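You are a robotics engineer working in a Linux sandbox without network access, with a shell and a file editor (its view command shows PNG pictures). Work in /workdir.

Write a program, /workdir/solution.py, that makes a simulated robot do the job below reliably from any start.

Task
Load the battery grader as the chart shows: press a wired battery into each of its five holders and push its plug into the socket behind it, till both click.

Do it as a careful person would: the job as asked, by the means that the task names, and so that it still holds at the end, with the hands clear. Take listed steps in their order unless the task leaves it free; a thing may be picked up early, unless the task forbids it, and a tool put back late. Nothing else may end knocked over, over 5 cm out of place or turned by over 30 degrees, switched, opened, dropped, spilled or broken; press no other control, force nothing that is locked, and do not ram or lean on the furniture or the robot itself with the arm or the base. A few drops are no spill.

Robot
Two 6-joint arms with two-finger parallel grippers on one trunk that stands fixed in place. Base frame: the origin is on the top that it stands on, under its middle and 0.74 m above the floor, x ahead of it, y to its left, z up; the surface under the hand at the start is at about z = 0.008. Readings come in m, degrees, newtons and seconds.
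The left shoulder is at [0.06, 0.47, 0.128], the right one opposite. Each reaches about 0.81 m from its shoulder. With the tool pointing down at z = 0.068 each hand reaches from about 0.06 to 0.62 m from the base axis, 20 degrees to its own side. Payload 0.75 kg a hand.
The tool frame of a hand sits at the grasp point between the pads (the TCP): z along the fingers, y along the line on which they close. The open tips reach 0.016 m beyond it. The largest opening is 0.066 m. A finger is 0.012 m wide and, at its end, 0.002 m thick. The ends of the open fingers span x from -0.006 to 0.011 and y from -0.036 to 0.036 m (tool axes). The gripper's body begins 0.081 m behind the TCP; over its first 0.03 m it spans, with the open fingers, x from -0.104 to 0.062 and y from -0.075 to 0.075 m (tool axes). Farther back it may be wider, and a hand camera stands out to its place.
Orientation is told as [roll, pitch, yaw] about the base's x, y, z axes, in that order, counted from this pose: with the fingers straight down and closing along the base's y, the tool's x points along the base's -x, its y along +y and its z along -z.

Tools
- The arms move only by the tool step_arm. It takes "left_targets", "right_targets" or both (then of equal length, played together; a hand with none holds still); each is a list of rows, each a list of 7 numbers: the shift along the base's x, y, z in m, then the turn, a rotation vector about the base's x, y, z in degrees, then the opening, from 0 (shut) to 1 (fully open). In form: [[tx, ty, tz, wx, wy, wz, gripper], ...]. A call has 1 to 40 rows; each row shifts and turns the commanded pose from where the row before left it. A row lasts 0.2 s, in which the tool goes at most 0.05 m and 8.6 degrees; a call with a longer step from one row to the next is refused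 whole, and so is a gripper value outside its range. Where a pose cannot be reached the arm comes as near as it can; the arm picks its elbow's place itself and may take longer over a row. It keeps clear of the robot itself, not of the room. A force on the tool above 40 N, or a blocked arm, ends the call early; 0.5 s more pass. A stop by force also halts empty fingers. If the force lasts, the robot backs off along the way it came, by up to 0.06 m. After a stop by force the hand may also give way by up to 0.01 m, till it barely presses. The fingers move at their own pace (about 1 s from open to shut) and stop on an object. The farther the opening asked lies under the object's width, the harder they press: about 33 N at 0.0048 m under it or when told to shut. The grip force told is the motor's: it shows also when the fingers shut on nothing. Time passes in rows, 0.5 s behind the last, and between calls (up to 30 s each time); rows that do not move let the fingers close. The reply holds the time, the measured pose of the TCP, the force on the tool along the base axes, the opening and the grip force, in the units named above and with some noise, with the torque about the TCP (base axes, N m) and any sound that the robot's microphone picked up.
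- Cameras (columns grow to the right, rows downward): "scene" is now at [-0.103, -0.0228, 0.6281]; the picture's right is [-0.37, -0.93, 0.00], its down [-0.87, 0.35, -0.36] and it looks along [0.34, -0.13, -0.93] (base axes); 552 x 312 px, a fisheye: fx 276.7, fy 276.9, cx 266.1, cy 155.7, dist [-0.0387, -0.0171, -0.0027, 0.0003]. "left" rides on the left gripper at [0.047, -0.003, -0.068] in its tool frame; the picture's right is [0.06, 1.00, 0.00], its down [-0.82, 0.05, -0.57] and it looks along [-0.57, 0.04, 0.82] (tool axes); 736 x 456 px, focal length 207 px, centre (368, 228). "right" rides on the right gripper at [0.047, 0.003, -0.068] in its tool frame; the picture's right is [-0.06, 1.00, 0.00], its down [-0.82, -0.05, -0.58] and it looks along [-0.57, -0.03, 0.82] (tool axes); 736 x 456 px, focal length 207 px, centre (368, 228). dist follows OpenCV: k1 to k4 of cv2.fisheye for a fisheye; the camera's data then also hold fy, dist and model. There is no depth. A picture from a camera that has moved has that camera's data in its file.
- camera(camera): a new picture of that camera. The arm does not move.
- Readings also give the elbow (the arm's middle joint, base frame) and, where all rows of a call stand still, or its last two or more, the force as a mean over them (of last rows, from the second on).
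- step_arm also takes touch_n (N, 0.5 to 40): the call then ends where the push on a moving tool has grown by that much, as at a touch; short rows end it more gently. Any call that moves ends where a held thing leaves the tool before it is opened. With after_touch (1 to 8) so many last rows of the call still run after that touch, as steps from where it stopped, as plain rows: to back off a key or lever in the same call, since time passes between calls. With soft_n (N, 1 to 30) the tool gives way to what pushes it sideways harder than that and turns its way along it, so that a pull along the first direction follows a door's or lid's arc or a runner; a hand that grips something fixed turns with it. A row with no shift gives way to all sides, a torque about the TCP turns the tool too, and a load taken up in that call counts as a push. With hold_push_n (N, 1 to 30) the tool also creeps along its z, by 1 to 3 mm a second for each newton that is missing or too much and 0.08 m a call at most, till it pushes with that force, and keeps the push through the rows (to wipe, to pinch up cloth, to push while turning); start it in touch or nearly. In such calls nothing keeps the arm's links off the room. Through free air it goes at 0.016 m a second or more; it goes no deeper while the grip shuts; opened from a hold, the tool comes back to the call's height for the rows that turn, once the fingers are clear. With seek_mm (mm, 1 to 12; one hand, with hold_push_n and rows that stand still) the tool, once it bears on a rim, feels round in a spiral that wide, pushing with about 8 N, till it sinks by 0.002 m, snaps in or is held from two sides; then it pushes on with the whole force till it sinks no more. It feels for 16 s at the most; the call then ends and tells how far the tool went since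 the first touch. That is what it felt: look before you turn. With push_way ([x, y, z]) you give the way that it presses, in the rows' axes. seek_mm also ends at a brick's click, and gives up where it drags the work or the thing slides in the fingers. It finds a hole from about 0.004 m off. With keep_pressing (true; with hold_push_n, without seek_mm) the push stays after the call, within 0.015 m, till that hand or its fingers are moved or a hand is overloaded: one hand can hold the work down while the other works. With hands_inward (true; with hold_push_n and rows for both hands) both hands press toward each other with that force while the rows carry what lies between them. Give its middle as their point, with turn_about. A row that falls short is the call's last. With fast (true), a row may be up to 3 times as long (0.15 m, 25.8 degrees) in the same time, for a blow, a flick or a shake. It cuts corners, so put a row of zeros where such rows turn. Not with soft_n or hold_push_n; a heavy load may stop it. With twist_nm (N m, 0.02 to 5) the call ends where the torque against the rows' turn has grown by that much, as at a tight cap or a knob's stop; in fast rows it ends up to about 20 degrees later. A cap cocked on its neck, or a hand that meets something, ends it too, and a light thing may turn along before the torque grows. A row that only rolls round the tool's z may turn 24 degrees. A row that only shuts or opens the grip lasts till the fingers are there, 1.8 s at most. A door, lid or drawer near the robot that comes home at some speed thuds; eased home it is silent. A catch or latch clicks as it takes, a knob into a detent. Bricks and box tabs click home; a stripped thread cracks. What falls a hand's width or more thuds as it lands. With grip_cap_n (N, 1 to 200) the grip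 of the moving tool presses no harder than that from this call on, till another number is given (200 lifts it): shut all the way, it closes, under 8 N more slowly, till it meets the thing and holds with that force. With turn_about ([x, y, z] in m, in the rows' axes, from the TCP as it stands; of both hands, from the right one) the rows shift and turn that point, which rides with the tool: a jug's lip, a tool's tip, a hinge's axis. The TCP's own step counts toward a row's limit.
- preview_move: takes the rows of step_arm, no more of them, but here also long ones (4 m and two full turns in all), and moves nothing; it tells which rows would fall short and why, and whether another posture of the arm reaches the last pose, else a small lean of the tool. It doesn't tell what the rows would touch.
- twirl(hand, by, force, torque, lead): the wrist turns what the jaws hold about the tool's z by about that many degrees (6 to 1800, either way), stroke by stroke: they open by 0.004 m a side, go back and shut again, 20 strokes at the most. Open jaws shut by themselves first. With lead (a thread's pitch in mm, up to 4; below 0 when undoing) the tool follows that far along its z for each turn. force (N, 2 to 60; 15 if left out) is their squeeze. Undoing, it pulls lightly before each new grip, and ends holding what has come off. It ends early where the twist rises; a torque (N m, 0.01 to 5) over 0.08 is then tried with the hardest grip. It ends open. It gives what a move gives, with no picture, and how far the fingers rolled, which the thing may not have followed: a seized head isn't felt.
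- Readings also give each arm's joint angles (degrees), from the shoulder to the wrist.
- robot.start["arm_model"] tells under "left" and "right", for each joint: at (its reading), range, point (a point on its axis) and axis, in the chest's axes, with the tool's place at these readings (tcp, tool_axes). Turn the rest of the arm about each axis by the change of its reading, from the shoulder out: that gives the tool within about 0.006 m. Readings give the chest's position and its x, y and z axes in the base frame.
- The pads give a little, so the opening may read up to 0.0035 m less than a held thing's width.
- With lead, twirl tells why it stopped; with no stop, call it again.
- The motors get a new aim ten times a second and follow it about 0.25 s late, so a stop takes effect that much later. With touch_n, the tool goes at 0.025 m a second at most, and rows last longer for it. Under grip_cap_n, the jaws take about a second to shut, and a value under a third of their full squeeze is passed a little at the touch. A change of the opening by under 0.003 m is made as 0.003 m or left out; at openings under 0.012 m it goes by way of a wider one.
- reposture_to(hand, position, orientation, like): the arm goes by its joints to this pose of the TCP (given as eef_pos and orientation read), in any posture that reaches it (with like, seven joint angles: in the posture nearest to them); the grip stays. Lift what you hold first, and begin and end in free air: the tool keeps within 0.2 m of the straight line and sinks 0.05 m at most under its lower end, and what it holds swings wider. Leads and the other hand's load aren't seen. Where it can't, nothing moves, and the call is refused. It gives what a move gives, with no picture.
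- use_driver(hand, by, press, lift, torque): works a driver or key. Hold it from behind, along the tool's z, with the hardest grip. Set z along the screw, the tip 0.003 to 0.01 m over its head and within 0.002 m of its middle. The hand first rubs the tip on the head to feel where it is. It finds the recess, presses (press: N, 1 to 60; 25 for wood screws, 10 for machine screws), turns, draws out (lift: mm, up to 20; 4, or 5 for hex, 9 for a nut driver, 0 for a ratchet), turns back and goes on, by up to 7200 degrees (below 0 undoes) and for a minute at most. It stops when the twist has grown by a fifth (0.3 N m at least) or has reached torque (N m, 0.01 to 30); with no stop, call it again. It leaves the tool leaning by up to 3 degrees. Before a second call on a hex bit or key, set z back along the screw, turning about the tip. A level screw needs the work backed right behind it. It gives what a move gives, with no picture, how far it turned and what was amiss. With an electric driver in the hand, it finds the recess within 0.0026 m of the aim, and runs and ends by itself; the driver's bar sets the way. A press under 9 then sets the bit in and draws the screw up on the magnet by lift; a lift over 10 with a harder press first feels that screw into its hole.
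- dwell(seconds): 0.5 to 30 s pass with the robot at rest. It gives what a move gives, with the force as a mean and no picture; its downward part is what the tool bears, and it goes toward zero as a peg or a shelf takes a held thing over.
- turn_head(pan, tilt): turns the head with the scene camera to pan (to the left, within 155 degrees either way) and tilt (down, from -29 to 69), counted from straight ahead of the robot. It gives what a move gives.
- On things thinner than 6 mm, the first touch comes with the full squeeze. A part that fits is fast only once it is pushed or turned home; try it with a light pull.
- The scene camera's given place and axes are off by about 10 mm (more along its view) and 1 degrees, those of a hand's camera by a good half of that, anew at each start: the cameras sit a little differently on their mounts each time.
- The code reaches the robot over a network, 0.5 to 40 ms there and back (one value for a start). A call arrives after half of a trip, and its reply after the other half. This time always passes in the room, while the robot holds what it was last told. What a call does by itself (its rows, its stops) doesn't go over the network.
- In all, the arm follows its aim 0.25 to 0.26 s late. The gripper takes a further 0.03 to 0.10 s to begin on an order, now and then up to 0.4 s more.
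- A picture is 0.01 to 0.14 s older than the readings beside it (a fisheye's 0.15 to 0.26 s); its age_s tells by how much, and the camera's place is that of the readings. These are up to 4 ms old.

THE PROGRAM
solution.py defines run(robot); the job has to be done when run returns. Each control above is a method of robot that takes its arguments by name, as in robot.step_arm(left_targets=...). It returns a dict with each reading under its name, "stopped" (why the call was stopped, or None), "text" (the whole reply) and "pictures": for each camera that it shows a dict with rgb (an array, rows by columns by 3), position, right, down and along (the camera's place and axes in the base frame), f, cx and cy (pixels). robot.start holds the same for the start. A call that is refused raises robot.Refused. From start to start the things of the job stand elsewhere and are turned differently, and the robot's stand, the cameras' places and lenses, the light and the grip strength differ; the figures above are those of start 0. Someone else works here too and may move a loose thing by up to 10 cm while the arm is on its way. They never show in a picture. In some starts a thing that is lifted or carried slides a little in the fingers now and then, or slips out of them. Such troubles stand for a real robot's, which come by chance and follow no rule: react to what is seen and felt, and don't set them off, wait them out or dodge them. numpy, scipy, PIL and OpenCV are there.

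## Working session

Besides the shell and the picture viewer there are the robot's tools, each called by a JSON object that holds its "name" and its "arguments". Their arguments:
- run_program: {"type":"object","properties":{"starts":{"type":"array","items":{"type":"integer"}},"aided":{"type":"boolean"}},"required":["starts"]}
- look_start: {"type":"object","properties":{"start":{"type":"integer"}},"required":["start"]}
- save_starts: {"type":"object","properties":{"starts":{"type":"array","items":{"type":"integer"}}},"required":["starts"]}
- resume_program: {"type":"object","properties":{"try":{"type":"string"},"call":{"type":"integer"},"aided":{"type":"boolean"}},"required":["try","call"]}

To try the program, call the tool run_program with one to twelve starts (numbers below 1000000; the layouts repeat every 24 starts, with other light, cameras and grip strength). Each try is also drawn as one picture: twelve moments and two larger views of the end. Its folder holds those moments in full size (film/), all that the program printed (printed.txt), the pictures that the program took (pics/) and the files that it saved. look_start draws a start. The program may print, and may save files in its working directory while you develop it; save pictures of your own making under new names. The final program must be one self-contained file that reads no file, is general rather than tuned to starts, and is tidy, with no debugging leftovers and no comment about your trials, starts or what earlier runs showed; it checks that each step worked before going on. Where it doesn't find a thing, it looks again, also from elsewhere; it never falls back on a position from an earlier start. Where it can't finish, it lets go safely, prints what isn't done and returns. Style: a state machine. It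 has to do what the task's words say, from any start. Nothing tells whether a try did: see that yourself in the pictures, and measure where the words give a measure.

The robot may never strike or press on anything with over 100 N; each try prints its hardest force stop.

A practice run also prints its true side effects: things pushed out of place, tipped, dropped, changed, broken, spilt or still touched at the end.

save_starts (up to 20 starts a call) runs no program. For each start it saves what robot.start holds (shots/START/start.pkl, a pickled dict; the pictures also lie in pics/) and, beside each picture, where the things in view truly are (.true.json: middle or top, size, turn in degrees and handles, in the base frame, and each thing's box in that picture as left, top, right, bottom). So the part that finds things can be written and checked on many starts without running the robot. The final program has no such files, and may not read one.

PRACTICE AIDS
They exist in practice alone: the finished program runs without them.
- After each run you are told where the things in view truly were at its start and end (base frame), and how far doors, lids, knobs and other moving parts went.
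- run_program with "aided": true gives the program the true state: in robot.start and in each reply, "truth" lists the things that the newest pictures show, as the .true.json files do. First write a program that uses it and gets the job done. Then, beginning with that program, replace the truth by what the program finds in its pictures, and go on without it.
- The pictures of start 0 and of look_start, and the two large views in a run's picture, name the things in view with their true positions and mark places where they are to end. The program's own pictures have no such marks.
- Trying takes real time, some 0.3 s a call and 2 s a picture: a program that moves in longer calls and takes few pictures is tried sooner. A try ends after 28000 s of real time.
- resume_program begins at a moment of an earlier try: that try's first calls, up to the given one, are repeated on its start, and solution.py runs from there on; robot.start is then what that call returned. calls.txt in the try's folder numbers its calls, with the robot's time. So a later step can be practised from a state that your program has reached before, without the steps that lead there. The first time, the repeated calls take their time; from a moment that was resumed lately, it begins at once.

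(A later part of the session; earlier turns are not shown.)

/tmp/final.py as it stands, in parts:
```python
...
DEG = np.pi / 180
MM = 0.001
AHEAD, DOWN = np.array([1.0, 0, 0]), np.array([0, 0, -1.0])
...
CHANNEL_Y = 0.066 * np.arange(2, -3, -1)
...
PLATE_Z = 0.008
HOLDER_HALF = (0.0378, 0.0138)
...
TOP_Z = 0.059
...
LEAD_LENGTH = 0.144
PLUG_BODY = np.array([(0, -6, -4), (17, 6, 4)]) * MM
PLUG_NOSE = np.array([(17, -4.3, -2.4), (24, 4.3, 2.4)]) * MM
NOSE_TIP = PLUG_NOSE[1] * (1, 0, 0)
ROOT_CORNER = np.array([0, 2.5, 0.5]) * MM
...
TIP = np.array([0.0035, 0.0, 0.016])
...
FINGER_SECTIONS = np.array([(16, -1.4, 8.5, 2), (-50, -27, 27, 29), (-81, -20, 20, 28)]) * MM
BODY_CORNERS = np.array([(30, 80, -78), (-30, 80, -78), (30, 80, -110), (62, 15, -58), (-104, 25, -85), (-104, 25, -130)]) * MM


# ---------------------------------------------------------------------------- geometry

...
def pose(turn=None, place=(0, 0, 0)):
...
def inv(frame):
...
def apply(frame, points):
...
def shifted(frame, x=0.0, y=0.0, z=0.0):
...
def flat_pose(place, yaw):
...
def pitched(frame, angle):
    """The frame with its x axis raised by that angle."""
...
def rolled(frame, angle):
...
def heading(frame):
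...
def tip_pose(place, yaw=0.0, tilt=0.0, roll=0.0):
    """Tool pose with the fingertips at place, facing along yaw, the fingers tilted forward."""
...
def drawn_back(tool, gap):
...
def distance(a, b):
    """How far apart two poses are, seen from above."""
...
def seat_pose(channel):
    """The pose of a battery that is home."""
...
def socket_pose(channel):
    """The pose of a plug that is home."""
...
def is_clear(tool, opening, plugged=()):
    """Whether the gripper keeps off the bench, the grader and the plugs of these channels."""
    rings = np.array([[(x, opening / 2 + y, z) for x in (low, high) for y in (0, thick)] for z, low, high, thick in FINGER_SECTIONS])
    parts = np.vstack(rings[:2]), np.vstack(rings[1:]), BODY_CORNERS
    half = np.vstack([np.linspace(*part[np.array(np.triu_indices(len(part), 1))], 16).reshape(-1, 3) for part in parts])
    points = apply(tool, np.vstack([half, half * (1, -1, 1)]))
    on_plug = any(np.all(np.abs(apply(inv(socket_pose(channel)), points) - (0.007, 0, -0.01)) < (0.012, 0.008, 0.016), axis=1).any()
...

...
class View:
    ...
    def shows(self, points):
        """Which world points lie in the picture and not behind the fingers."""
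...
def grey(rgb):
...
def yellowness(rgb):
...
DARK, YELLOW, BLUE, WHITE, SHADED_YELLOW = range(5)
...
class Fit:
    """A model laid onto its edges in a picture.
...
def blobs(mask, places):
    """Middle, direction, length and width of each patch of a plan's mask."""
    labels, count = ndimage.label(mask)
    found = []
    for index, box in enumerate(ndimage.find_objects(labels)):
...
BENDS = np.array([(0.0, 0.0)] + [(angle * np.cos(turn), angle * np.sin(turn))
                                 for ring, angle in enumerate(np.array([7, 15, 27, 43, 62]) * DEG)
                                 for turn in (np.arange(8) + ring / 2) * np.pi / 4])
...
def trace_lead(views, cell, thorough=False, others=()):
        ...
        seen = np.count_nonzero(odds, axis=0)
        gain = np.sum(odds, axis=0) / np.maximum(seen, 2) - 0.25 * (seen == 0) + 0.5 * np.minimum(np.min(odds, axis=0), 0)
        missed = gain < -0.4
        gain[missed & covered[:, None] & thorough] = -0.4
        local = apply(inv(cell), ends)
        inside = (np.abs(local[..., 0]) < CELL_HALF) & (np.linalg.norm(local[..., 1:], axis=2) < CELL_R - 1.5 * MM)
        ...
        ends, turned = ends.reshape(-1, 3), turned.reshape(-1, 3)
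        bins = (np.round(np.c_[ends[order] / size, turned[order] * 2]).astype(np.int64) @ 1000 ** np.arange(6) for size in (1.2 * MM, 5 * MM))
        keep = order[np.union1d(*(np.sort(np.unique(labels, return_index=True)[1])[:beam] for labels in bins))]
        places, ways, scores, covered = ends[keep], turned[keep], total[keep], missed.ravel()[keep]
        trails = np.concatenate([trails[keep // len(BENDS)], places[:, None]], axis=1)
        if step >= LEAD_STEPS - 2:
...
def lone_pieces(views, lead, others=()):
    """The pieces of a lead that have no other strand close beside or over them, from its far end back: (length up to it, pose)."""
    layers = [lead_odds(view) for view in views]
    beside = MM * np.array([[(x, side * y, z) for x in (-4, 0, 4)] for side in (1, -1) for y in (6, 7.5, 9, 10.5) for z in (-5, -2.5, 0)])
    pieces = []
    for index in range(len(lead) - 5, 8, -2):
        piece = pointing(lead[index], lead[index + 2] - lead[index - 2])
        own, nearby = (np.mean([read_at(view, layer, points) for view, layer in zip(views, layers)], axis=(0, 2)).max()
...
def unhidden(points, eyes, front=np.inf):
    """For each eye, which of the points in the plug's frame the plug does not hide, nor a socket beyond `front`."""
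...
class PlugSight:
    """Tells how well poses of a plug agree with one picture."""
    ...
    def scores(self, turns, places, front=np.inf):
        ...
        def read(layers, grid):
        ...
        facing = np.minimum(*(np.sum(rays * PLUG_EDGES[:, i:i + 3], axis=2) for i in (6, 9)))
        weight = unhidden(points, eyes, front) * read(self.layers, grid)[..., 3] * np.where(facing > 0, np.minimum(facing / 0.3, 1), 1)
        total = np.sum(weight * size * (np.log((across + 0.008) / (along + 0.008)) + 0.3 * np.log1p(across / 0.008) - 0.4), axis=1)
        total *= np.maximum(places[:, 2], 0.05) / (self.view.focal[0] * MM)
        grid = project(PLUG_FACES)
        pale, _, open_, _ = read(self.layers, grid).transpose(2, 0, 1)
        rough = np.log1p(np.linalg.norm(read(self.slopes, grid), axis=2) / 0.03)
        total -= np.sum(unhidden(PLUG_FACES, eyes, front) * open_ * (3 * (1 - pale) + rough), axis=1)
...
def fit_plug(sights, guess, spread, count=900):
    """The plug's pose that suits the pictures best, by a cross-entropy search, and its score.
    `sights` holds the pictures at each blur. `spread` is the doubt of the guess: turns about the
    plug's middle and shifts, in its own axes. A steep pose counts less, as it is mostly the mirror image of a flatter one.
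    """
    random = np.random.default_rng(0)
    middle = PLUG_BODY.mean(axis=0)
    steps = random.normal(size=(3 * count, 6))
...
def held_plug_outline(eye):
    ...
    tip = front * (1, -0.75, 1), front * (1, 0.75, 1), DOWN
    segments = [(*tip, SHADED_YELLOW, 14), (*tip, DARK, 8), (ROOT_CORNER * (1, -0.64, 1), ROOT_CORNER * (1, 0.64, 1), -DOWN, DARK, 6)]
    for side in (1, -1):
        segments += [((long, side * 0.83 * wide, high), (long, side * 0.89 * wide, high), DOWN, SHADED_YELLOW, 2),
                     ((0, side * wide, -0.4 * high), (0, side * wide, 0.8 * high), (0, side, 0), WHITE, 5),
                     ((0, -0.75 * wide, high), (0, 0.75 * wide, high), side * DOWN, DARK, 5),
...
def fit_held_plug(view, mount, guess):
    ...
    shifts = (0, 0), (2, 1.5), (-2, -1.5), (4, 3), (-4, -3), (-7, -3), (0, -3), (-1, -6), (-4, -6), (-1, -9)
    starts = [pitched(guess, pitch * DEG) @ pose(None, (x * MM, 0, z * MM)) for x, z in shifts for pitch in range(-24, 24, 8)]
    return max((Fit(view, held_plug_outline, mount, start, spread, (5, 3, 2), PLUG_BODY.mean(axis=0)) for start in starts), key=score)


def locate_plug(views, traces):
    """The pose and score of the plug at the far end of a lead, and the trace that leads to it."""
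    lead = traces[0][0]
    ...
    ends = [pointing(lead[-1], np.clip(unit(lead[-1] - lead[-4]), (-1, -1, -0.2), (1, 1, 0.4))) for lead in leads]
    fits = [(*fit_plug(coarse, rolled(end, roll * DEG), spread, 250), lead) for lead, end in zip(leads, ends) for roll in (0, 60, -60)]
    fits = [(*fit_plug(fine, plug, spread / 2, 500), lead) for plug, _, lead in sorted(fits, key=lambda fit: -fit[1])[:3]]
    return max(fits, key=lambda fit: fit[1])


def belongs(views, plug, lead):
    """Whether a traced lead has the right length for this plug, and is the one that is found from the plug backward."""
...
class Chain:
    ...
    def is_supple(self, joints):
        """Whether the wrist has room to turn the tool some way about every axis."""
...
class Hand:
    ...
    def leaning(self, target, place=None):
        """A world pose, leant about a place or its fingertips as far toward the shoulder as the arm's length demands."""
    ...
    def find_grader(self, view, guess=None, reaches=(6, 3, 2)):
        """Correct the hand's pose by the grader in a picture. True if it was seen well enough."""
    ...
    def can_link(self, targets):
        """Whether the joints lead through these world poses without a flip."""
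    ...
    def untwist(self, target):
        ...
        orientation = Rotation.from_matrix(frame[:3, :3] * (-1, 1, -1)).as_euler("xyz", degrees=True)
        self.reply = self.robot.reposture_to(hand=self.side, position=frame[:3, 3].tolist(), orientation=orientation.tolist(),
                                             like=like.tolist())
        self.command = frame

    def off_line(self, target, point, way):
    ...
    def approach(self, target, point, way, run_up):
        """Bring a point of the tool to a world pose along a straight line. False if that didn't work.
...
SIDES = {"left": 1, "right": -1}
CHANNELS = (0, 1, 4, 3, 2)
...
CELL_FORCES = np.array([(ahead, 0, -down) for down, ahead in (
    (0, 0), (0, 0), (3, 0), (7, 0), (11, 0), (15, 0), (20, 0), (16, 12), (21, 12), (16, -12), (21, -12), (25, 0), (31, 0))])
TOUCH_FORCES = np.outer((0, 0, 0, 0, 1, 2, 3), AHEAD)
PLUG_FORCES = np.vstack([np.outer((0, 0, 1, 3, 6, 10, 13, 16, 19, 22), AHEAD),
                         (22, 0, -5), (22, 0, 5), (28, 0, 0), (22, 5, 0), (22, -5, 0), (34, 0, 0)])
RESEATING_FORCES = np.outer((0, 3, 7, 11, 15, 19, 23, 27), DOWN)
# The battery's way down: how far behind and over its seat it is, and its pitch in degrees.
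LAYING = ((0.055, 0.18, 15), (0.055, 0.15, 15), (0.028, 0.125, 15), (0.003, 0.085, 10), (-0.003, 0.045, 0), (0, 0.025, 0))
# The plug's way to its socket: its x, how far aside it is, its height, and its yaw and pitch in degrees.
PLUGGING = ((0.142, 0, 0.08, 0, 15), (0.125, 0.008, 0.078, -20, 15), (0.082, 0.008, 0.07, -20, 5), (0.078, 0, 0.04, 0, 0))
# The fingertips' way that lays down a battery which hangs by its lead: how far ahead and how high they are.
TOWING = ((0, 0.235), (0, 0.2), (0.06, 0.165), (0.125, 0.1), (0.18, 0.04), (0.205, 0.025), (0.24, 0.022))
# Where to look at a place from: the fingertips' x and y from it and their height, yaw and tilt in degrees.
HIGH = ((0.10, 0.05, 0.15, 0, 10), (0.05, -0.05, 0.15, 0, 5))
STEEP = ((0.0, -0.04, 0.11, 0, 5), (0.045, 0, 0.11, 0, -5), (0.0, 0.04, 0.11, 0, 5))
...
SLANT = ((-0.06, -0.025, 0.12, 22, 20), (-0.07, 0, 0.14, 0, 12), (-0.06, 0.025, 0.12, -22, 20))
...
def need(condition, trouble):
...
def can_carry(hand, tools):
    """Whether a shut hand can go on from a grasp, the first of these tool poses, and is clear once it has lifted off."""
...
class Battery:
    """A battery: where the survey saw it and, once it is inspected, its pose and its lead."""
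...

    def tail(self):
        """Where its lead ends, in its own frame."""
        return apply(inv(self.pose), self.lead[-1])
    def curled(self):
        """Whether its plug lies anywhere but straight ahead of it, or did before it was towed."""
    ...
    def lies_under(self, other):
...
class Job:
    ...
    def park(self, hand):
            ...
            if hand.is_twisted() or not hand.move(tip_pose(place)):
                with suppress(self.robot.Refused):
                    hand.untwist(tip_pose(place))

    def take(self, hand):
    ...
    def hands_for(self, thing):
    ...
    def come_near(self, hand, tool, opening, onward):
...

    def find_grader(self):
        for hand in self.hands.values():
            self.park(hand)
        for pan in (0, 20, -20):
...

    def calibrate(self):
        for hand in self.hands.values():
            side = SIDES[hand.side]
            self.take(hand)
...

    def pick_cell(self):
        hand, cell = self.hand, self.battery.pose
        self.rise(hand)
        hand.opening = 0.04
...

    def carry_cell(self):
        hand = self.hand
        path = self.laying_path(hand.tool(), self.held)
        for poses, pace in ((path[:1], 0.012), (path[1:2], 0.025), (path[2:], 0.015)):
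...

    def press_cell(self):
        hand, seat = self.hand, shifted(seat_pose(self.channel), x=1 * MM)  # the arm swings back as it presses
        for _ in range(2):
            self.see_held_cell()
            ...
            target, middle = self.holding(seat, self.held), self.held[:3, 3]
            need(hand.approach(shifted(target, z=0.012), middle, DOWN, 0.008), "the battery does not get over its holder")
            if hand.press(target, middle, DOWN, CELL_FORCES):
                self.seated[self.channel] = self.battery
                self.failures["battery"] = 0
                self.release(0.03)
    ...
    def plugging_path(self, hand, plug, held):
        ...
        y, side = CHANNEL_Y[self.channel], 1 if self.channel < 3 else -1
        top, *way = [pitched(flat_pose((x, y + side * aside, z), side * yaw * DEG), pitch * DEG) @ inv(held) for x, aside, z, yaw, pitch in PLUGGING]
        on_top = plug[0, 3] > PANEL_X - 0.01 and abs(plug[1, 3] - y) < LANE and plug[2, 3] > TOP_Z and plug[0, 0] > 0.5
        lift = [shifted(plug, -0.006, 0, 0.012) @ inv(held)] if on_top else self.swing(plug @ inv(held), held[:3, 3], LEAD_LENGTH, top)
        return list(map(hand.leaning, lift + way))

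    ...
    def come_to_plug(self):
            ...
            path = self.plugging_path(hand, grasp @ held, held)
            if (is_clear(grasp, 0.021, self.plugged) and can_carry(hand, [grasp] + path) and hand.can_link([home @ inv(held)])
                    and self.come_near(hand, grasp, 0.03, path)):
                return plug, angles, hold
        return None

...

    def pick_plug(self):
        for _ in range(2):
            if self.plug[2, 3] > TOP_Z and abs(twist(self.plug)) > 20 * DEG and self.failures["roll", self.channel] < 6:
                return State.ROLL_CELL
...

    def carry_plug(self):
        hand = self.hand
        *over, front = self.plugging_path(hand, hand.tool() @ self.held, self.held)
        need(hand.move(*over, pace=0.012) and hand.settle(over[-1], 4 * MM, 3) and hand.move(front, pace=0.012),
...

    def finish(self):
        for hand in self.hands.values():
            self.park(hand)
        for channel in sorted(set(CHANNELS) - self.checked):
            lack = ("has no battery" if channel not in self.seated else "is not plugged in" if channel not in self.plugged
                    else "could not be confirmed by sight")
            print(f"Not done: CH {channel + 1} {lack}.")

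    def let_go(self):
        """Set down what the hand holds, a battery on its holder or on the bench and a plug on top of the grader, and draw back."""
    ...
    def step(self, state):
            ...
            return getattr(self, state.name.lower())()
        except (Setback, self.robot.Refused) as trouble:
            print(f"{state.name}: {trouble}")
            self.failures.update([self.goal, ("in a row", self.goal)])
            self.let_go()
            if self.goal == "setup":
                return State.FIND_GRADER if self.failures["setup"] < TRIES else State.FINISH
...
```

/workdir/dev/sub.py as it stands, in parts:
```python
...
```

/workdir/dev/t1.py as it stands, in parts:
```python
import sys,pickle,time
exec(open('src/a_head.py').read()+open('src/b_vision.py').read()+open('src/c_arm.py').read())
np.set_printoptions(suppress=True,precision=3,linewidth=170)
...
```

```bash
cd /workdir && cat > /tmp/tidy.py <<'EOF'
def lines(path, edits):
    L = open(path).read().split("\n")
    for key in sorted(edits, key=lambda k: k if isinstance(k, int) else k[0], reverse=True):
        a, b = (key, key) if isinstance(key, int) else key
        L[a-1:b] = edits[key].strip("\n").split("\n")
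    open(path, "w").write("\n".join(L))

lines("src/a_head.py", {
48: '''
BODY_CORNERS = np.array([(30, 80, -78), (-30, 80, -78), (30, 80, -110),
                         (62, 15, -58), (-104, 25, -85), (-104, 25, -130)]) * MM
''',
172: '''
    off_channel = np.abs(y[..., None] - CHANNEL_Y).min(axis=-1)
    holder = (np.abs(x) < HOLDER_HALF[0] + margin) & (off_channel < HOLDER_HALF[1] + margin)
''',
183: '''
    rings = np.array([[(x, opening / 2 + y, z) for x in (low, high) for y in (0, thick)]
                      for z, low, high, thick in FINGER_SECTIONS])
''',
(187, 188): '''
    offsets = (apply(inv(socket_pose(channel)), points) - (0.007, 0, -0.01) for channel in plugged)
    on_plug = any(np.all(np.abs(offset) < (0.012, 0.008, 0.016), axis=1).any() for offset in offsets)
''',
})
lines("src/b_vision.py", {
76: '''
    lambda inside, outside: ((yellowness(inside) > np.maximum(yellowness(outside), 0.12) + 0.15)
                             & (grey(outside) > 0.6 * grey(inside))),
''',
})
lines("src/b_wlead.py", {
17: '''
    covers = view.cover, view.cover | blue & (odds < 0)
    return np.dstack([np.where(hidden, 0, odds) for hidden in covers]).astype(np.float32)
''',
59: '''
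        gain = np.sum(odds, axis=0) / np.maximum(seen, 2) - 0.25 * (seen == 0)
        gain += 0.5 * np.minimum(np.min(odds, axis=0), 0)
''',
65: '''
        bending = np.log1p((np.linalg.norm(BENDS, axis=1) / (25 * DEG)) ** 2)
        total = (scores[:, None] + gain - inside - 2 * sunk - bending).ravel()
''',
68: '''
        bins = (np.round(np.c_[ends[order] / size, turned[order] * 2]).astype(np.int64) @ 1000 ** np.arange(6)
                for size in (1.2 * MM, 5 * MM))
''',
97: '''
    """The pieces of a lead that have no other strand close beside or over them, from its far end back.

    Each is given as the length of lead up to it, and its pose.
    """
''',
99: '''
    beside = MM * np.array([[(x, side * y, z) for x in (-4, 0, 4)]
                            for side, y, z in product((1, -1), (6, 7.5, 9, 10.5), (-5, -2.5, 0))])
''',
})
lines("src/b_xplug.py", {
56: '''
            pixels = self.view.pixels(points @ turns.transpose(0, 2, 1) + places[:, None])
            return np.clip(pixels, -9, 9999).astype(np.float32)
''',
(70, 71): '''
        weight = unhidden(points, eyes, front) * read(self.layers, grid)[..., 3]
        weight = weight * np.where(facing > 0, np.minimum(facing / 0.3, 1), 1)
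        sharpness = np.log((across + 0.008) / (along + 0.008)) + 0.3 * np.log1p(across / 0.008) - 0.4
        total = np.sum(weight * size * sharpness, axis=1)
''',
84: '''
    plug's middle and shifts, in its own axes. A steep pose counts less, as it is mostly the
    mirror image of a flatter one.
''',
99: '''
            doubt = np.cov(elite.T) / 3 + (0.04 * blur) ** 2 * np.eye(6)
            scatter = random.multivariate_normal(np.zeros(6), doubt, count)
''',
113: '''
    front = PLUG_NOSE[0, 0] + MM / 10
    scores = sum(PlugSight(view, 1).scores(turns, places, front).reshape(-1, 3).max(axis=1) for view in views)
''',
118: '''
    """The edges of a held plug, seen from behind: its front before a socket, its rear, and the lead's root."""
''',
123: '''
    segments = [(*tip, SHADED_YELLOW, 14), (*tip, DARK, 8),
                (ROOT_CORNER * (1, -0.64, 1), ROOT_CORNER * (1, 0.64, 1), -DOWN, DARK, 6)]
''',
133: '''
    """The fit of a held plug that finds the most edges and strays least from a guess in the tool frame."""
''',
(139, 140): '''
    starts = [pitched(guess, pitch * DEG) @ pose(None, (x * MM, 0, z * MM))
              for x, z in shifts for pitch in range(-24, 24, 8)]
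    fits = (Fit(view, held_plug_outline, mount, start, spread, (5, 3, 2), PLUG_BODY.mean(axis=0)) for start in starts)
    return max(fits, key=score)
''',
147: '''
    views = sorted(views, key=lambda one: np.linalg.norm(one.camera[:3, 3] - lead[-1]) - one.shows(around).mean())[:3]
''',
(152, 153): '''
    fits = [(*fit_plug(coarse, rolled(end, roll * DEG), spread, 250), lead)
            for lead, end in zip(leads, ends) for roll in (0, 60, -60)]
    fits.sort(key=lambda fit: -fit[1])
    fits = [(*fit_plug(fine, plug, spread / 2, 500), lead) for plug, _, lead in fits[:3]]
''',
})
lines("src/c_arm.py", {
170: '''
        """A world pose, leant about a place or its fingertips as far toward the shoulder as the reach demands."""
''',
173: '''
        turns = map(rot, np.outer(np.arange(0, 42, 3) * DEG, axis))
        leant = [pose(turn, place - turn @ place) @ target for turn in turns]
''',
187: '''
        """A picture of a place from a world pose, or from as near to it as the arm gets; None if it can't go."""
''',
292: '''
            if joints is None or not self.chain.is_supple(joints):
                return False
            if last is not None and np.abs(joints - last).max() > 150 * DEG:
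''',
(355, 356): '''
        self.reply = self.robot.reposture_to(hand=self.side, position=frame[:3, 3].tolist(),
                                             orientation=orientation.tolist(), like=like.tolist())
''',
})
lines("src/e_job.py", {
(4, 5): '''
State = Enum("State", "FIND_GRADER CALIBRATE PLAN "
                      "SURVEY INSPECT CHOOSE FETCH PICK_CELL CARRY_CELL PRESS_CELL CHECK_CELL "
                      "FIND_PLUG RELAY ROLL_CELL PICK_PLUG CARRY_PLUG TOUCH_PANEL PUSH_PLUG CHECK_PLUG "
                      "MEND FINISH")
''',
16: '''
    (0, 0), (0, 0), (3, 0), (7, 0), (11, 0), (15, 0), (20, 0),
    (16, 12), (21, 12), (16, -12), (21, -12), (25, 0), (31, 0))])
''',
22: '''
LAYING = ((0.055, 0.18, 15), (0.055, 0.15, 15), (0.028, 0.125, 15),
          (0.003, 0.085, 10), (-0.003, 0.045, 0), (0, 0.025, 0))
''',
24: '''
PLUGGING = ((0.142, 0, 0.08, 0, 15), (0.125, 0.008, 0.078, -20, 15),
            (0.082, 0.008, 0.07, -20, 5), (0.078, 0, 0.04, 0, 0))
''',
54: '''
    clear = (hold for hold in holds if is_clear(plug @ hold, 0.021) and is_clear(drawn_back(plug @ hold, 0.02), 0.03))
    return next(clear, None)
''',
58: '''
    """The ways to take a plug so that it can be pushed home, the best first.

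    Each is given as the plug's pose, either side up, and the tool's angles on it.
    """
''',
64: '''
            askew = np.abs(np.subtract(angles, (0, 30, 0))) @ (0.12, 0.2, 0.25)
            cost = askew + max(lean - 55, 0) / 5 + apply(hold, TIP)[2] / MM
''',
(74, 75): '''
        touching = hand.leaning(tip_pose(place, heading(piece), tilt, roll))
        tools = (drawn_back(touching, -depth * MM) for depth in (5, 3, 1.3))
        clear = (tool for tool in tools if is_clear(tool, 0.014, plugged) and is_clear(drawn_back(tool, 0.02), 0.02))
        tool = next(clear, None)
''',
81: '''
    """Whether a shut hand can go on from a grasp, the first of these poses, and is clear once it has lifted off."""
''',
172: '''
        """Pinch the first piece of a lead at which there is room and reach, lift it, and give its route onward."""
''',
333: '''
            for place, yaw, tilt in CALIBRATION:
''',
339: '''
        """Set the next goal: the batteries, then the plugs, and last a look at each channel.

        The plugs of curled leads come first, from the top down.
        """
''',
348: '''
            stack = {channel: rank * battery.curled() for rank, (channel, battery) in enumerate(self.seated.items(), 1)}
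''',
(375, 376): '''
        self.loose = [next((known for known in self.loose if known.lies_at(spot)), None)
                      or Battery(spot, self.hands_for(spot)[0].side) for spot in spots]
''',
403: '''
        """For each battery with a curled lead a holder, such that the plugs lie in the open and no leads cross."""
''',
412: '''
            left = (channel for channel in free if channel not in holders)
            holders.append(min(left, key=lambda channel: cost(battery, channel)))
''',
(424, 425): '''
        covers = {one: sum(one.lies_under(two) for two in known if two is not one) for one in known}
        battery = min(known, key=lambda one: (self.troubles_at(one), covers[one], one.curled(), abs(one.pose[1, 3])))
''',
427: '''
        inward = sorted(CHANNELS)[::SIDES[battery.side]]
        free = [channel for channel in inward if channel not in self.seated][:len(mates)]
''',
429: '''
        inmost = min(free[::-1], key=lambda channel: (channel in kept.values(), self.failures["holder", channel] // 3))
        self.channel = kept.get(battery, inmost)
''',
439: '''
        """The near end of a strip of bench that is clear of the grader, the robot, the chart and other batteries."""
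''',
(462, 464): '''
                lift = [tip_pose((*(start + min(t, share) * (lead[0] - start))[:2], z),
                                 *(angles + t * ((0, 35 * DEG, 0) - angles)))
                        for t, z in ((0, start[2] + 0.02), (0.5, 0.11), (1, 0.16), (1, TOWING[0][1]))]
                yield lift + [tip_pose((x + ahead, y, z), 0, min(3 * z, 35 * DEG)) for ahead, z in TOWING]
''',
(479, 482): '''
        """Tool poses that lift a battery till its lead hangs free, set its plug on the grader and end over the holder.

        A battery whose plug is in already stays low.
        """
''',
494: '''
            home = self.holding(seat_pose(self.channel), held)
            path = [shifted(grasp, z=0.12), grasp, *self.laying_path(grasp, held), home]
''',
525: '''
            need(hand.approach(shifted(target, z=0.012), middle, DOWN, 0.008),
                 "the battery does not get over its holder")
''',
584: '''
        top, *way = [pitched(flat_pose((x, y + side * aside, z), side * yaw * DEG), pitch * DEG) @ inv(held)
                     for x, aside, z, yaw, pitch in PLUGGING]
''',
586: '''
        tool = plug @ inv(held)
        lift = [shifted(tool, -0.006, 0, 0.012)] if on_top else self.swing(tool, held[:3, 3], LEAD_LENGTH, top)
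''',
(593, 594): '''
        if self.seated[self.channel].tail()[0] < 0.12:
            self.views = self.look_at((0.05, seat[1, 3], PLATE_Z), STEEP)
        else:
            self.views = self.look_at((0.15, seat[1, 3], TOP_Z), SLANT)
''',
599: '''
            neighbours = [seat_pose(other) for other in self.seated if abs(other - self.channel) == 1]
            traces = self.follow_lead(self.views, seat, neighbours)
''',
603: '''
            off_socket = np.linalg.norm(apply(self.plug, NOSE_TIP) - apply(home, PLUG_NOSE[0] * AHEAD))
            if off_socket < 4 * MM and self.plug[0, 0] > 0.95:
''',
622: '''
        pieces = lone_pieces(self.views, self.lead, fixed)
        route = self.pinch_lead(self.hands_for(socket_pose(self.channel)), pieces, routes)
''',
(651, 652): '''
            if (is_clear(grasp, 0.021, self.plugged) and can_carry(hand, [grasp] + path)
                    and hand.can_link([home @ inv(held)]) and self.come_near(hand, grasp, 0.03, path)):
''',
(783, 784): '''
            lack = ("has no battery" if channel not in self.seated
                    else "is not plugged in" if channel not in self.plugged
                    else "could not be confirmed by sight")
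''',
788: '''
        """Set down what the hand holds, and draw back.

        A battery goes on its holder or on the bench, a plug on top of the grader.
        """
''',
})
exec(open("dev/sub.py").read())
sub("src/b_vision.py", ("    labels, count = ndimage.label(mask)\n", "    labels, _ = ndimage.label(mask)\n"))
s = open("src/b_wlead.py").read()
open("src/b_wlead.py", "w").write("\n\n# " + "-" * 76 + " leads\n\n" + s.lstrip("\n"))
s = open("src/b_xplug.py").read()
open("src/b_xplug.py", "w").write("\n\n# " + "-" * 76 + " plugs\n\n" + s.lstrip("\n"))
for f in ("b_vision", "c_arm", "e_job"):
    s = open(f"src/{f}.py").read()
    open(f"src/{f}.py", "w").write("\n\n" + s.lstrip("\n"))
sub("src/e_job.py",
    ("# Where to look at a place from:", "# Where the left hand calibrates itself on the grader, and the right one opposite: place, yaw and tilt.\n"
     "CALIBRATION = (((0.02, 0.12, 0.08), -0.5, 0.3), ((0, 0.10, 0.06), 0, 0), ((0.06, 0.08, 0.06), 0, 0.6))\n# Where to look at a place from:"),
    ("    def find_grader(self):\n", '    def find_grader(self):\n        """Find the row of holders with the scene camera."""\n'),
    ("    def calibrate(self):\n", '    def calibrate(self):\n        """Let each hand find its camera\'s mount from its fingers, and its true pose from the grader."""\n'),
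    ("    def pick_cell(self):\n", '    def pick_cell(self):\n        """Take the chosen battery by its sides, looking at it again on the way down."""\n'),
    ("    def carry_cell(self):\n", '    def carry_cell(self):\n        """Bring the battery over its holder, its lead toward the socket."""\n'),
    ("    def press_cell(self):\n", '    def press_cell(self):\n        """Line the battery up as it now lies in the fingers, and press it in till it clicks."""\n'),
    ("    def pick_plug(self):\n", '    def pick_plug(self):\n        """Take the plug by its sides, looking at it again on the way down."""\n'),
    ("    def carry_plug(self):\n", '    def carry_plug(self):\n        """Bring the plug before its socket, and see how it lies in the fingers."""\n'),
    ("    def finish(self):\n", '    def finish(self):\n        """Take both hands away, and tell what is not done."""\n'),
)
EOF
python3 /tmp/tidy.py && python3 dev/final.py /tmp/final2.py && diff /tmp/final.py /tmp/final2.py | grep -c '^[<>]' ; awk 'length>120{print FNR": "$0}' /tmp/final2.py; diff /tmp/final.py /tmp/final2.py | grep '^<' | awk 'length<=122'
```

```text
once: ['calibrate', 'carry_cell', 'carry_plug', 'check_cell', 'check_plug', 'choose', 'fetch', 'find_plug', 'finish', 'inspect', 'mend', 'pick_cell', 'pick_plug', 'press_cell', 'push_plug', 'relay', 'roll_cell', 'touch_panel']
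undefined: set()
attributes never read: set()
2080 lines; over 120: 0 over 130: 0 max 120
223
<                   for channel in plugged)
<     labels, count = ndimage.label(mask)
<                                              like=like.tolist())
<                       "FIND_PLUG RELAY ROLL_CELL PICK_PLUG CARRY_PLUG TOUCH_PANEL PUSH_PLUG CHECK_PLUG MEND FINISH")
<         self.loose = [next((known for known in self.loose if distance(known.spot, spot) < 0.005
<                                               one.curled(), abs(one.pose[1, 3])))
<                        for t, z in ((0, start[2] + 0.02), (0.5, 0.11), (1, 0.16), (1, TOWING[0][1]))
<                        ] + [tip_pose((x + ahead, y, z), 0, min(3 * z, 35 * DEG)) for ahead, z in TOWING]
<         curled = self.seated[self.channel].tail()[0] < 0.12
<                     and self.come_near(hand, grasp, 0.03, path)):
```

```bash
cd /workdir && cat > /tmp/t2.py <<'EOF'
exec(open("dev/sub.py").read())
sub("src/e_job.py",
    ("    def tail(self):\n", "    def lies_at(self, spot):\n        return distance(self.spot, spot) < 0.005 and abs(self.spot[:3, 0] @ spot[:3, 0]) > 0.99\n\n    def tail(self):\n"),
    ("        except (Setback, self.robot.Refused) as trouble:\n", "        except (Setback, self.robot.Refused, np.linalg.LinAlgError) as trouble:\n"),
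    ("            self.let_go()\n", "            with suppress(self.robot.Refused):\n                self.let_go()\n"),
)
EOF
python3 /tmp/t2.py; python3 dev/final.py /tmp/final2.py; diff -U1 /tmp/final.py /tmp/final2.py | sed -n '/State = Enum/,$p' | cut -c1-150 | grep -v '^@@' | head -330
```

```text
once: ['calibrate', 'carry_cell', 'carry_plug', 'check_cell', 'check_plug', 'choose', 'fetch', 'find_plug', 'finish', 'inspect', 'mend', 'pick_cell', 'pick_plug', 'press_cell', 'push_plug', 'relay', 'roll_cell', 'touch_panel']
undefined: set()
attributes never read: set()
2084 lines; over 120: 0 over 130: 0 max 120
-State = Enum("State", "FIND_GRADER CALIBRATE PLAN SURVEY INSPECT CHOOSE FETCH PICK_CELL CARRY_CELL PRESS_CELL CHECK_CELL "
-                      "FIND_PLUG RELAY ROLL_CELL PICK_PLUG CARRY_PLUG TOUCH_PANEL PUSH_PLUG CHECK_PLUG MEND FINISH")
+State = Enum("State", "FIND_GRADER CALIBRATE PLAN "
+                      "SURVEY INSPECT CHOOSE FETCH PICK_CELL CARRY_CELL PRESS_CELL CHECK_CELL "
+                      "FIND_PLUG RELAY ROLL_CELL PICK_PLUG CARRY_PLUG TOUCH_PANEL PUSH_PLUG CHECK_PLUG "
+                      "MEND FINISH")
 SIDES = {"left": 1, "right": -1}
 CELL_FORCES = np.array([(ahead, 0, -down) for down, ahead in (
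-    (0, 0), (0, 0), (3, 0), (7, 0), (11, 0), (15, 0), (20, 0), (16, 12), (21, 12), (16, -12), (21, -12), (25, 0), (31, 0))])
+    (0, 0), (0, 0), (3, 0), (7, 0), (11, 0), (15, 0), (20, 0),
+    (16, 12), (21, 12), (16, -12), (21, -12), (25, 0), (31, 0))])
 TOUCH_FORCES = np.outer((0, 0, 0, 0, 1, 2, 3), AHEAD)
 # The battery's way down: how far behind and over its seat it is, and its pitch in degrees.
-LAYING = ((0.055, 0.18, 15), (0.055, 0.15, 15), (0.028, 0.125, 15), (0.003, 0.085, 10), (-0.003, 0.045, 0), (0, 0.025, 0))
+LAYING = ((0.055, 0.18, 15), (0.055, 0.15, 15), (0.028, 0.125, 15),
+          (0.003, 0.085, 10), (-0.003, 0.045, 0), (0, 0.025, 0))
 # The plug's way to its socket: its x, how far aside it is, its height, and its yaw and pitch in degrees.
-PLUGGING = ((0.142, 0, 0.08, 0, 15), (0.125, 0.008, 0.078, -20, 15), (0.082, 0.008, 0.07, -20, 5), (0.078, 0, 0.04, 0, 0))
+PLUGGING = ((0.142, 0, 0.08, 0, 15), (0.125, 0.008, 0.078, -20, 15),
+            (0.082, 0.008, 0.07, -20, 5), (0.078, 0, 0.04, 0, 0))
 # The fingertips' way that lays down a battery which hangs by its lead: how far ahead and how high they are.
 TOWING = ((0, 0.235), (0, 0.2), (0.06, 0.165), (0.125, 0.1), (0.18, 0.04), (0.205, 0.025), (0.24, 0.022))
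+# Where the left hand calibrates itself on the grader, and the right one opposite: place, yaw and tilt.
+CALIBRATION = (((0.02, 0.12, 0.08), -0.5, 0.3), ((0, 0.10, 0.06), 0, 0), ((0.06, 0.08, 0.06), 0, 0.6))
 # Where to look at a place from: the fingertips' x and y from it and their height, yaw and tilt in degrees.
     holds = (tip_pose((x * MM, 0, z * MM), *angles) for z, x in product((-4.5, -3, -1.5, 0), (9, 7)))
-    return next((hold for hold in holds if is_clear(plug @ hold, 0.021) and is_clear(drawn_back(plug @ hold, 0.02), 0.03)), None)
+    clear = (hold for hold in holds if is_clear(plug @ hold, 0.021) and is_clear(drawn_back(plug @ hold, 0.02), 0.03))
+    return next(clear, None)
 
 def plug_grasps(plug):
-    """The ways to take a plug so that it can be pushed home, the best first: its pose, either side up, and the tool's angles on it."""
+    """The ways to take a plug so that it can be pushed home, the best first.
+
+    Each is given as the plug's pose, either side up, and the tool's angles on it.
+    """
     ways = []
         if hold is not None:
-            cost = np.abs(np.subtract(angles, (0, 30, 0))) @ (0.12, 0.2, 0.25) + max(lean - 55, 0) / 5 + apply(hold, TIP)[2] / MM
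+            askew = np.abs(np.subtract(angles, (0, 30, 0))) @ (0.12, 0.2, 0.25)
+            cost = askew + max(lean - 55, 0) / 5 + apply(hold, TIP)[2] / MM
             ways.append((cost, face, np.multiply(angles, DEG)))
     for tilt, roll in product((pitch, pitch + 20 * DEG, 0), (0, 25 * DEG, -25 * DEG)):
-        tools = (drawn_back(hand.leaning(tip_pose(place, heading(piece), tilt, roll)), -depth * MM) for depth in (5, 3, 1.3))
-        tool = next((tool for tool in tools if is_clear(tool, 0.014, plugged) and is_clear(drawn_back(tool, 0.02), 0.02)), None)
+        touching = hand.leaning(tip_pose(place, heading(piece), tilt, roll))
+        tools = (drawn_back(touching, -depth * MM) for depth in (5, 3, 1.3))
+        clear = (tool for tool in tools if is_clear(tool, 0.014, plugged) and is_clear(drawn_back(tool, 0.02), 0.02))
+        tool = next(clear, None)
         if tool is not None:
 def can_carry(hand, tools):
-    """Whether a shut hand can go on from a grasp, the first of these tool poses, and is clear once it has lifted off."""
+    """Whether a shut hand can go on from a grasp, the first of these poses, and is clear once it has lifted off."""
     return hand.can_link(tools) and all(is_clear(tool, 0.012) for tool in tools[2:])
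 
+    def lies_at(self, spot):
+        return distance(self.spot, spot) < 0.005 and abs(self.spot[:3, 0] @ spot[:3, 0]) > 0.99
+
     def tail(self):
     def pinch_lead(self, hands, pieces, routes):
-        """Pinch the first piece of a lead at which there is room and reach, lift it, and give a route to carry it along."""
+        """Pinch the first piece of a lead at which there is room and reach, lift it, and give its route onward."""
         for (length, piece), hand in product(pieces, hands):
     def find_grader(self):
+        """Find the row of holders with the scene camera."""
         for hand in self.hands.values():
     def calibrate(self):
+        """Let each hand find its camera's mount from its fingers, and its true pose from the grader."""
         for hand in self.hands.values():
                 raise Setback(f"the {hand.side} camera does not find the grader")
-            for place, yaw, tilt in (((0.02, 0.12, 0.08), -0.5, 0.3), ((0, 0.10, 0.06), 0, 0), ((0.06, 0.08, 0.06), 0, 0.6)):
+            for place, yaw, tilt in CALIBRATION:
                 if hand.move(tip_pose(np.multiply(place, (1, side, 1)), side * yaw, tilt)):
     def plan(self):
-        """Batteries come first, then the plugs, those of curled leads first and from the top down, and last a look at each channel."""
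+        """Set the next goal: the batteries, then the plugs, and last a look at each channel.
+
+        The plugs of curled leads come first, from the top down.
+        """
         self.held = None
         if unplugged:
-            stack = {channel: (index + 1) * battery.curled() for index, (channel, battery) in enumerate(self.seated.items())}
+            stack = {channel: rank * battery.curled() for rank, (channel, battery) in enumerate(self.seated.items(), 1)}
             self.goal = min(unplugged, key=lambda channel: (self.failures[channel] // 3, -stack[channel]))
         need(spots, "no loose battery is in sight")
-        self.loose = [next((known for known in self.loose if distance(known.spot, spot) < 0.005
-                            and abs(known.spot[:3, 0] @ spot[:3, 0]) > 0.99), Battery(spot, self.hands_for(spot)[0].side)) for spot in spots]
+        self.loose = [next((known for known in self.loose if known.lies_at(spot)), None)
+                      or Battery(spot, self.hands_for(spot)[0].side) for spot in spots]
         return State.INSPECT
     def holders_for_curled(self, batteries, free):
-        """The holders from which curled leads put their plugs on the most open ground and do not cross, for each such battery."""
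+        """For each battery with a curled lead a holder, such that the plugs lie in the open and no leads cross."""
         def cost(battery, channel):
         for battery in curled:
-            holders.append(min((channel for channel in free if channel not in holders), key=lambda channel: cost(battery, channel)))
+            left = (channel for channel in free if channel not in holders)
+            holders.append(min(left, key=lambda channel: cost(battery, channel)))
         return dict(zip(curled, sorted(holders)))
             raise Setback("no loose battery and its lead can be made out")
-        battery = min(known, key=lambda one: (self.troubles_at(one), sum(one.lies_under(two) for two in known if two is not one),
-                                              one.curled(), abs(one.pose[1, 3])))
+        covers = {one: sum(one.lies_under(two) for two in known if two is not one) for one in known}
+        battery = min(known, key=lambda one: (self.troubles_at(one), covers[one], one.curled(), abs(one.pose[1, 3])))
         mates = [other for other in known if other.side == battery.side]
-        free = [channel for channel in sorted(CHANNELS)[::SIDES[battery.side]] if channel not in self.seated][:len(mates)]
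+        inward = sorted(CHANNELS)[::SIDES[battery.side]]
+        free = [channel for channel in inward if channel not in self.seated][:len(mates)]
         kept = self.holders_for_curled(mates, free)
-        self.channel = kept.get(battery, min(free[::-1], key=lambda channel: (channel in kept.values(), self.failures["holder", channel] // 3)))
+        inmost = min(free[::-1], key=lambda channel: (channel in kept.values(), self.failures["holder", channel] // 3))
+        self.channel = kept.get(battery, inmost)
         self.battery = battery
     def open_strip(self):
-        """The near end of a strip of bench beside the grader that is clear of the robot, the chart and the other batteries."""
+        """The near end of a strip of bench that is clear of the grader, the robot, the chart and other batteries."""
         hand = self.hand
             for share in (1, 0.5, 0):
-                yield [tip_pose((*(start + min(t, share) * (lead[0] - start))[:2], z), *(angles + t * ((0, 35 * DEG, 0) - angles)))
-                       for t, z in ((0, start[2] + 0.02), (0.5, 0.11), (1, 0.16), (1, TOWING[0][1]))
-                       ] + [tip_pose((x + ahead, y, z), 0, min(3 * z, 35 * DEG)) for ahead, z in TOWING]
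+                lift = [tip_pose((*(start + min(t, share) * (lead[0] - start))[:2], z),
+                                 *(angles + t * ((0, 35 * DEG, 0) - angles)))
+                        for t, z in ((0, start[2] + 0.02), (0.5, 0.11), (1, 0.16), (1, TOWING[0][1]))]
+                yield lift + [tip_pose((x + ahead, y, z), 0, min(3 * z, 35 * DEG)) for ahead, z in TOWING]
 
     def laying_path(self, grasp, held):
-        """Tool poses that lift a battery till its lead hangs free, set its plug on top of the grader and end over the holder.
+        """Tool poses that lift a battery till its lead hangs free, set its plug on the grader and end over the holder.
 
     def pick_cell(self):
+        """Take the chosen battery by its sides, looking at it again on the way down."""
         hand, cell = self.hand, self.battery.pose
             grasp, held = cell @ hold, squared(inv(hold))
-            path = [shifted(grasp, z=0.12), grasp] + self.laying_path(grasp, held) + [self.holding(seat_pose(self.channel), held)]
+            home = self.holding(seat_pose(self.channel), held)
+            path = [shifted(grasp, z=0.12), grasp, *self.laying_path(grasp, held), home]
             if is_clear(shifted(grasp, z=0.015), 0.03) and hand.reaches(*path):
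     def carry_cell(self):
+        """Bring the battery over its holder, its lead toward the socket."""
         hand = self.hand
     def press_cell(self):
+        """Line the battery up as it now lies in the fingers, and press it in till it clicks."""
         hand, seat = self.hand, shifted(seat_pose(self.channel), x=1 * MM)  # the arm swings back as it presses
             target, middle = self.holding(seat, self.held), self.held[:3, 3]
-            need(hand.approach(shifted(target, z=0.012), middle, DOWN, 0.008), "the battery does not get over its holder")
+            need(hand.approach(shifted(target, z=0.012), middle, DOWN, 0.008),
+                 "the battery does not get over its holder")
             if hand.press(target, middle, DOWN, CELL_FORCES):
         y, side = CHANNEL_Y[self.channel], 1 if self.channel < 3 else -1
-        top, *way = [pitched(flat_pose((x, y + side * aside, z), side * yaw * DEG), pitch * DEG) @ inv(held) for x, aside, z, yaw, pitch in PLUGGING]
+        top, *way = [pitched(flat_pose((x, y + side * aside, z), side * yaw * DEG), pitch * DEG) @ inv(held)
+                     for x, aside, z, yaw, pitch in PLUGGING]
         on_top = plug[0, 3] > PANEL_X - 0.01 and abs(plug[1, 3] - y) < LANE and plug[2, 3] > TOP_Z and plug[0, 0] > 0.5
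-        lift = [shifted(plug, -0.006, 0, 0.012) @ inv(held)] if on_top else self.swing(plug @ inv(held), held[:3, 3], LEAD_LENGTH, top)
+        tool = plug @ inv(held)
+        lift = [shifted(tool, -0.006, 0, 0.012)] if on_top else self.swing(tool, held[:3, 3], LEAD_LENGTH, top)
         return list(map(hand.leaning, lift + way))
         self.take(self.hands_for(home)[0])
-        curled = self.seated[self.channel].tail()[0] < 0.12
-        self.views = self.look_at((0.05, seat[1, 3], PLATE_Z), STEEP) if curled else self.look_at((0.15, seat[1, 3], TOP_Z), SLANT)
+        if self.seated[self.channel].tail()[0] < 0.12:
+            self.views = self.look_at((0.05, seat[1, 3], PLATE_Z), STEEP)
+        else:
+            self.views = self.look_at((0.15, seat[1, 3], TOP_Z), SLANT)
         need(len(self.views) > 1, "the lead cannot be looked at")
                 self.views += self.look_at(self.lead[-1], stations)
-            traces = self.follow_lead(self.views, seat, [seat_pose(other) for other in self.seated if abs(other - self.channel) == 1])
+            neighbours = [seat_pose(other) for other in self.seated if abs(other - self.channel) == 1]
+            traces = self.follow_lead(self.views, seat, neighbours)
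             self.plug, score, self.lead = locate_plug(self.views, traces)
-            if np.linalg.norm(apply(self.plug, NOSE_TIP) - apply(home, PLUG_NOSE[0] * AHEAD)) < 4 * MM and self.plug[0, 0] > 0.95:
+            off_socket = np.linalg.norm(apply(self.plug, NOSE_TIP) - apply(home, PLUG_NOSE[0] * AHEAD))
+            if off_socket < 4 * MM and self.plug[0, 0] > 0.95:
                 return State.CHECK_PLUG
         fixed = [trace_lead(self.views, seat_pose(other))[0][0] for other in self.plugged]
-        route = self.pinch_lead(self.hands_for(socket_pose(self.channel)), lone_pieces(self.views, self.lead, fixed), routes)
+        pieces = lone_pieces(self.views, self.lead, fixed)
+        route = self.pinch_lead(self.hands_for(socket_pose(self.channel)), pieces, routes)
         need(self.hand.move(*route[:-1], pace=0.012) and self.hand.move(route[-1], pace=0.008), "the lead is caught")
             path = self.plugging_path(hand, grasp @ held, held)
-            if (is_clear(grasp, 0.021, self.plugged) and can_carry(hand, [grasp] + path) and hand.can_link([home @ inv(held)])
-                    and self.come_near(hand, grasp, 0.03, path)):
+            if (is_clear(grasp, 0.021, self.plugged) and can_carry(hand, [grasp] + path)
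+                    and hand.can_link([home @ inv(held)]) and self.come_near(hand, grasp, 0.03, path)):
                 return plug, angles, hold
     def pick_plug(self):
+        """Take the plug by its sides, looking at it again on the way down."""
         for _ in range(2):
     def carry_plug(self):
+        """Bring the plug before its socket, and see how it lies in the fingers."""
         hand = self.hand
     def finish(self):
+        """Take both hands away, and tell what is not done."""
         for hand in self.hands.values():
         for channel in sorted(set(CHANNELS) - self.checked):
-            lack = ("has no battery" if channel not in self.seated else "is not plugged in" if channel not in self.plugged
+            lack = ("has no battery" if channel not in self.seated
+                    else "is not plugged in" if channel not in self.plugged
                     else "could not be confirmed by sight")
     def let_go(self):
-        """Set down what the hand holds, a battery on its holder or on the bench and a plug on top of the grader, and draw back."""
+        """Set down what the hand holds, and draw back.
+
+        A battery goes on its holder or on the bench, a plug on top of the grader.
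+        """
         hand = self.hand
             return getattr(self, state.name.lower())()
-        except (Setback, self.robot.Refused) as trouble:
+        except (Setback, self.robot.Refused, np.linalg.LinAlgError) as trouble:
             print(f"{state.name}: {trouble}")
             self.failures.update([self.goal, ("in a row", self.goal)])
-            self.let_go()
+            with suppress(self.robot.Refused):
+                self.let_go()
             if self.goal == "setup":
```

```bash
cd /workdir && python3 dev/final.py | tail -1 && cp solution.py bak/final_v1.py && cp -r src bak/src_v1 && grep -n -i -E "truth|pickle|open\(|note\(|keep\(|TRAIL\b|start [0-9]|trial" solution.py
```

```text
2084 lines; over 120: 0 over 130: 0 max 120
```

{"name": "run_program", "arguments": {"starts": [4800,4801]}}

```text
start 4800: the program ran to its end; ended at 731 s after 700 calls; force stops 0; side effects: none; picture: runs/079_start4800/film.png
truly, at the start (base frame, m): red battery lead middle [0.414, 0.308, 0.003]; wired battery middle [0.315, 0.32, 0.009], turned -101.0 degrees; white lead plug middle [0.491, 0.286, 0.004], turned -101.0 degrees; red battery lead middle [0.394, 0.238, 0.003]; wired battery middle [0.296, 0.263, 0.009], turned -99.0 degrees; white lead plug middle [0.474, 0.236, 0.004], turned -99.0 degrees; red battery lead middle [0.24, 0.18, 0.003]; wired battery middle [0.147, 0.142, 0.009], turned -72.0 degrees; white lead plug middle [0.318, 0.197, 0.004], turned -72.0 degrees; red battery lead middle [0.464, -0.386, 0.003]; wired battery middle [0.364, -0.386, 0.009], turned -85.0 degrees; white lead plug middle [0.543, -0.369, 0.004], turned -85.0 degrees; red battery lead middle [0.284, -0.376, 0.003]; wired battery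 middle [0.197, -0.326, 0.009], turned -125.0 degrees; white lead plug middle [0.344, -0.429, 0.004], turned -125.0 degrees; loading chart middle [0.658, -0.058, 0.133], turned -88.0 degrees
truly, at the end (base frame, m): red battery lead middle [0.402, 0.068, 0.021]; wired battery middle [0.331, 0.052, 0.021], turned -90.0 degrees; white lead plug middle [0.45, 0.052, 0.034], turned -90.0 degrees; red battery lead middle [0.405, -0.029, 0.021]; wired battery middle [0.331, -0.014, 0.021], turned -90.0 degrees; white lead plug middle [0.45, -0.014, 0.034], turned -90.0 degrees; red battery lead middle [0.401, -0.063, 0.022]; wired battery middle [0.331, -0.08, 0.021], turned -90.0 degrees; white lead plug middle [0.45, -0.08, 0.034], turned -90.0 degrees; red battery lead middle [0.401, -0.23, 0.023]; wired battery middle [0.33, -0.212, 0.021], turned -90.0 degrees; white lead plug middle [0.45, -0.212, 0.034], turned -91.0 degrees; red battery lead middle [0.405, -0.131, 0.021]; wired battery middle [0.33, -0.146, 0.021], turned -90.0 degrees; white lead plug middle [0.45, -0.146, 0.034], turned -90.0 degrees

start 4801: the program ran to its end; ended at 914 s after 846 calls; force stops 0; side effects: none; picture: runs/079_start4801/film.png
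truly, at the start (base frame, m): red battery lead middle [0.389, 0.429, 0.003]; wired battery middle [0.289, 0.429, 0.009], turned -94.0 degrees; white lead plug middle [0.468, 0.416, 0.004], turned -94.0 degrees; red battery lead middle [0.316, 0.286, 0.003]; wired battery middle [0.22, 0.315, 0.009], turned -101.0 degrees; white lead plug middle [0.396, 0.279, 0.004], turned -101.0 degrees; red battery lead middle [0.411, 0.226, 0.003]; wired battery middle [0.312, 0.21, 0.009], turned -86.0 degrees; white lead plug middle [0.491, 0.223, 0.004], turned -86.0 degrees; red battery lead middle [0.284, -0.231, 0.008]; wired battery middle [0.274, -0.221, 0.009], turned 53.0 degrees; white lead plug middle [0.359, -0.251, 0.004], turned -95.0 degrees; red battery lead middle [0.307, -0.393, 0.003]; wired battery middle [0.22, -0.444, 0.009], turned -65.0 degrees; white lead plug middle [0.382, -0.368, 0.004], turned -65.0 degrees; loading chart middle [0.656, -0.014, 0.133], turned -89.0 degrees
truly, at the end (base frame, m): red battery lead middle [0.402, 0.118, 0.021]; wired battery middle [0.33, 0.102, 0.021], turned -90.0 degrees; white lead plug middle [0.45, 0.102, 0.034], turned -90.0 degrees; red battery lead middle [0.404, 0.021, 0.021]; wired battery middle [0.329, 0.036, 0.021], turned -90.0 degrees; white lead plug middle [0.45, 0.036, 0.034], turned -90.0 degrees; red battery lead middle [0.402, -0.013, 0.022]; wired battery middle [0.33, -0.03, 0.021], turned -90.0 degrees; white lead plug middle [0.45, -0.03, 0.034], turned -90.0 degrees; red battery lead middle [0.406, -0.152, 0.02]; wired battery middle [0.331, -0.162, 0.022], turned -90.0 degrees; white lead plug middle [0.45, -0.162, 0.034], turned -91.0 degrees; red battery lead middle [0.402, -0.081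, 0.021]; wired battery middle [0.329, -0.096, 0.021], turned -90.0 degrees; white lead plug middle [0.45, -0.096, 0.034], turned -90.0 degrees
PICK_CELL: the fingers do not get around it
```

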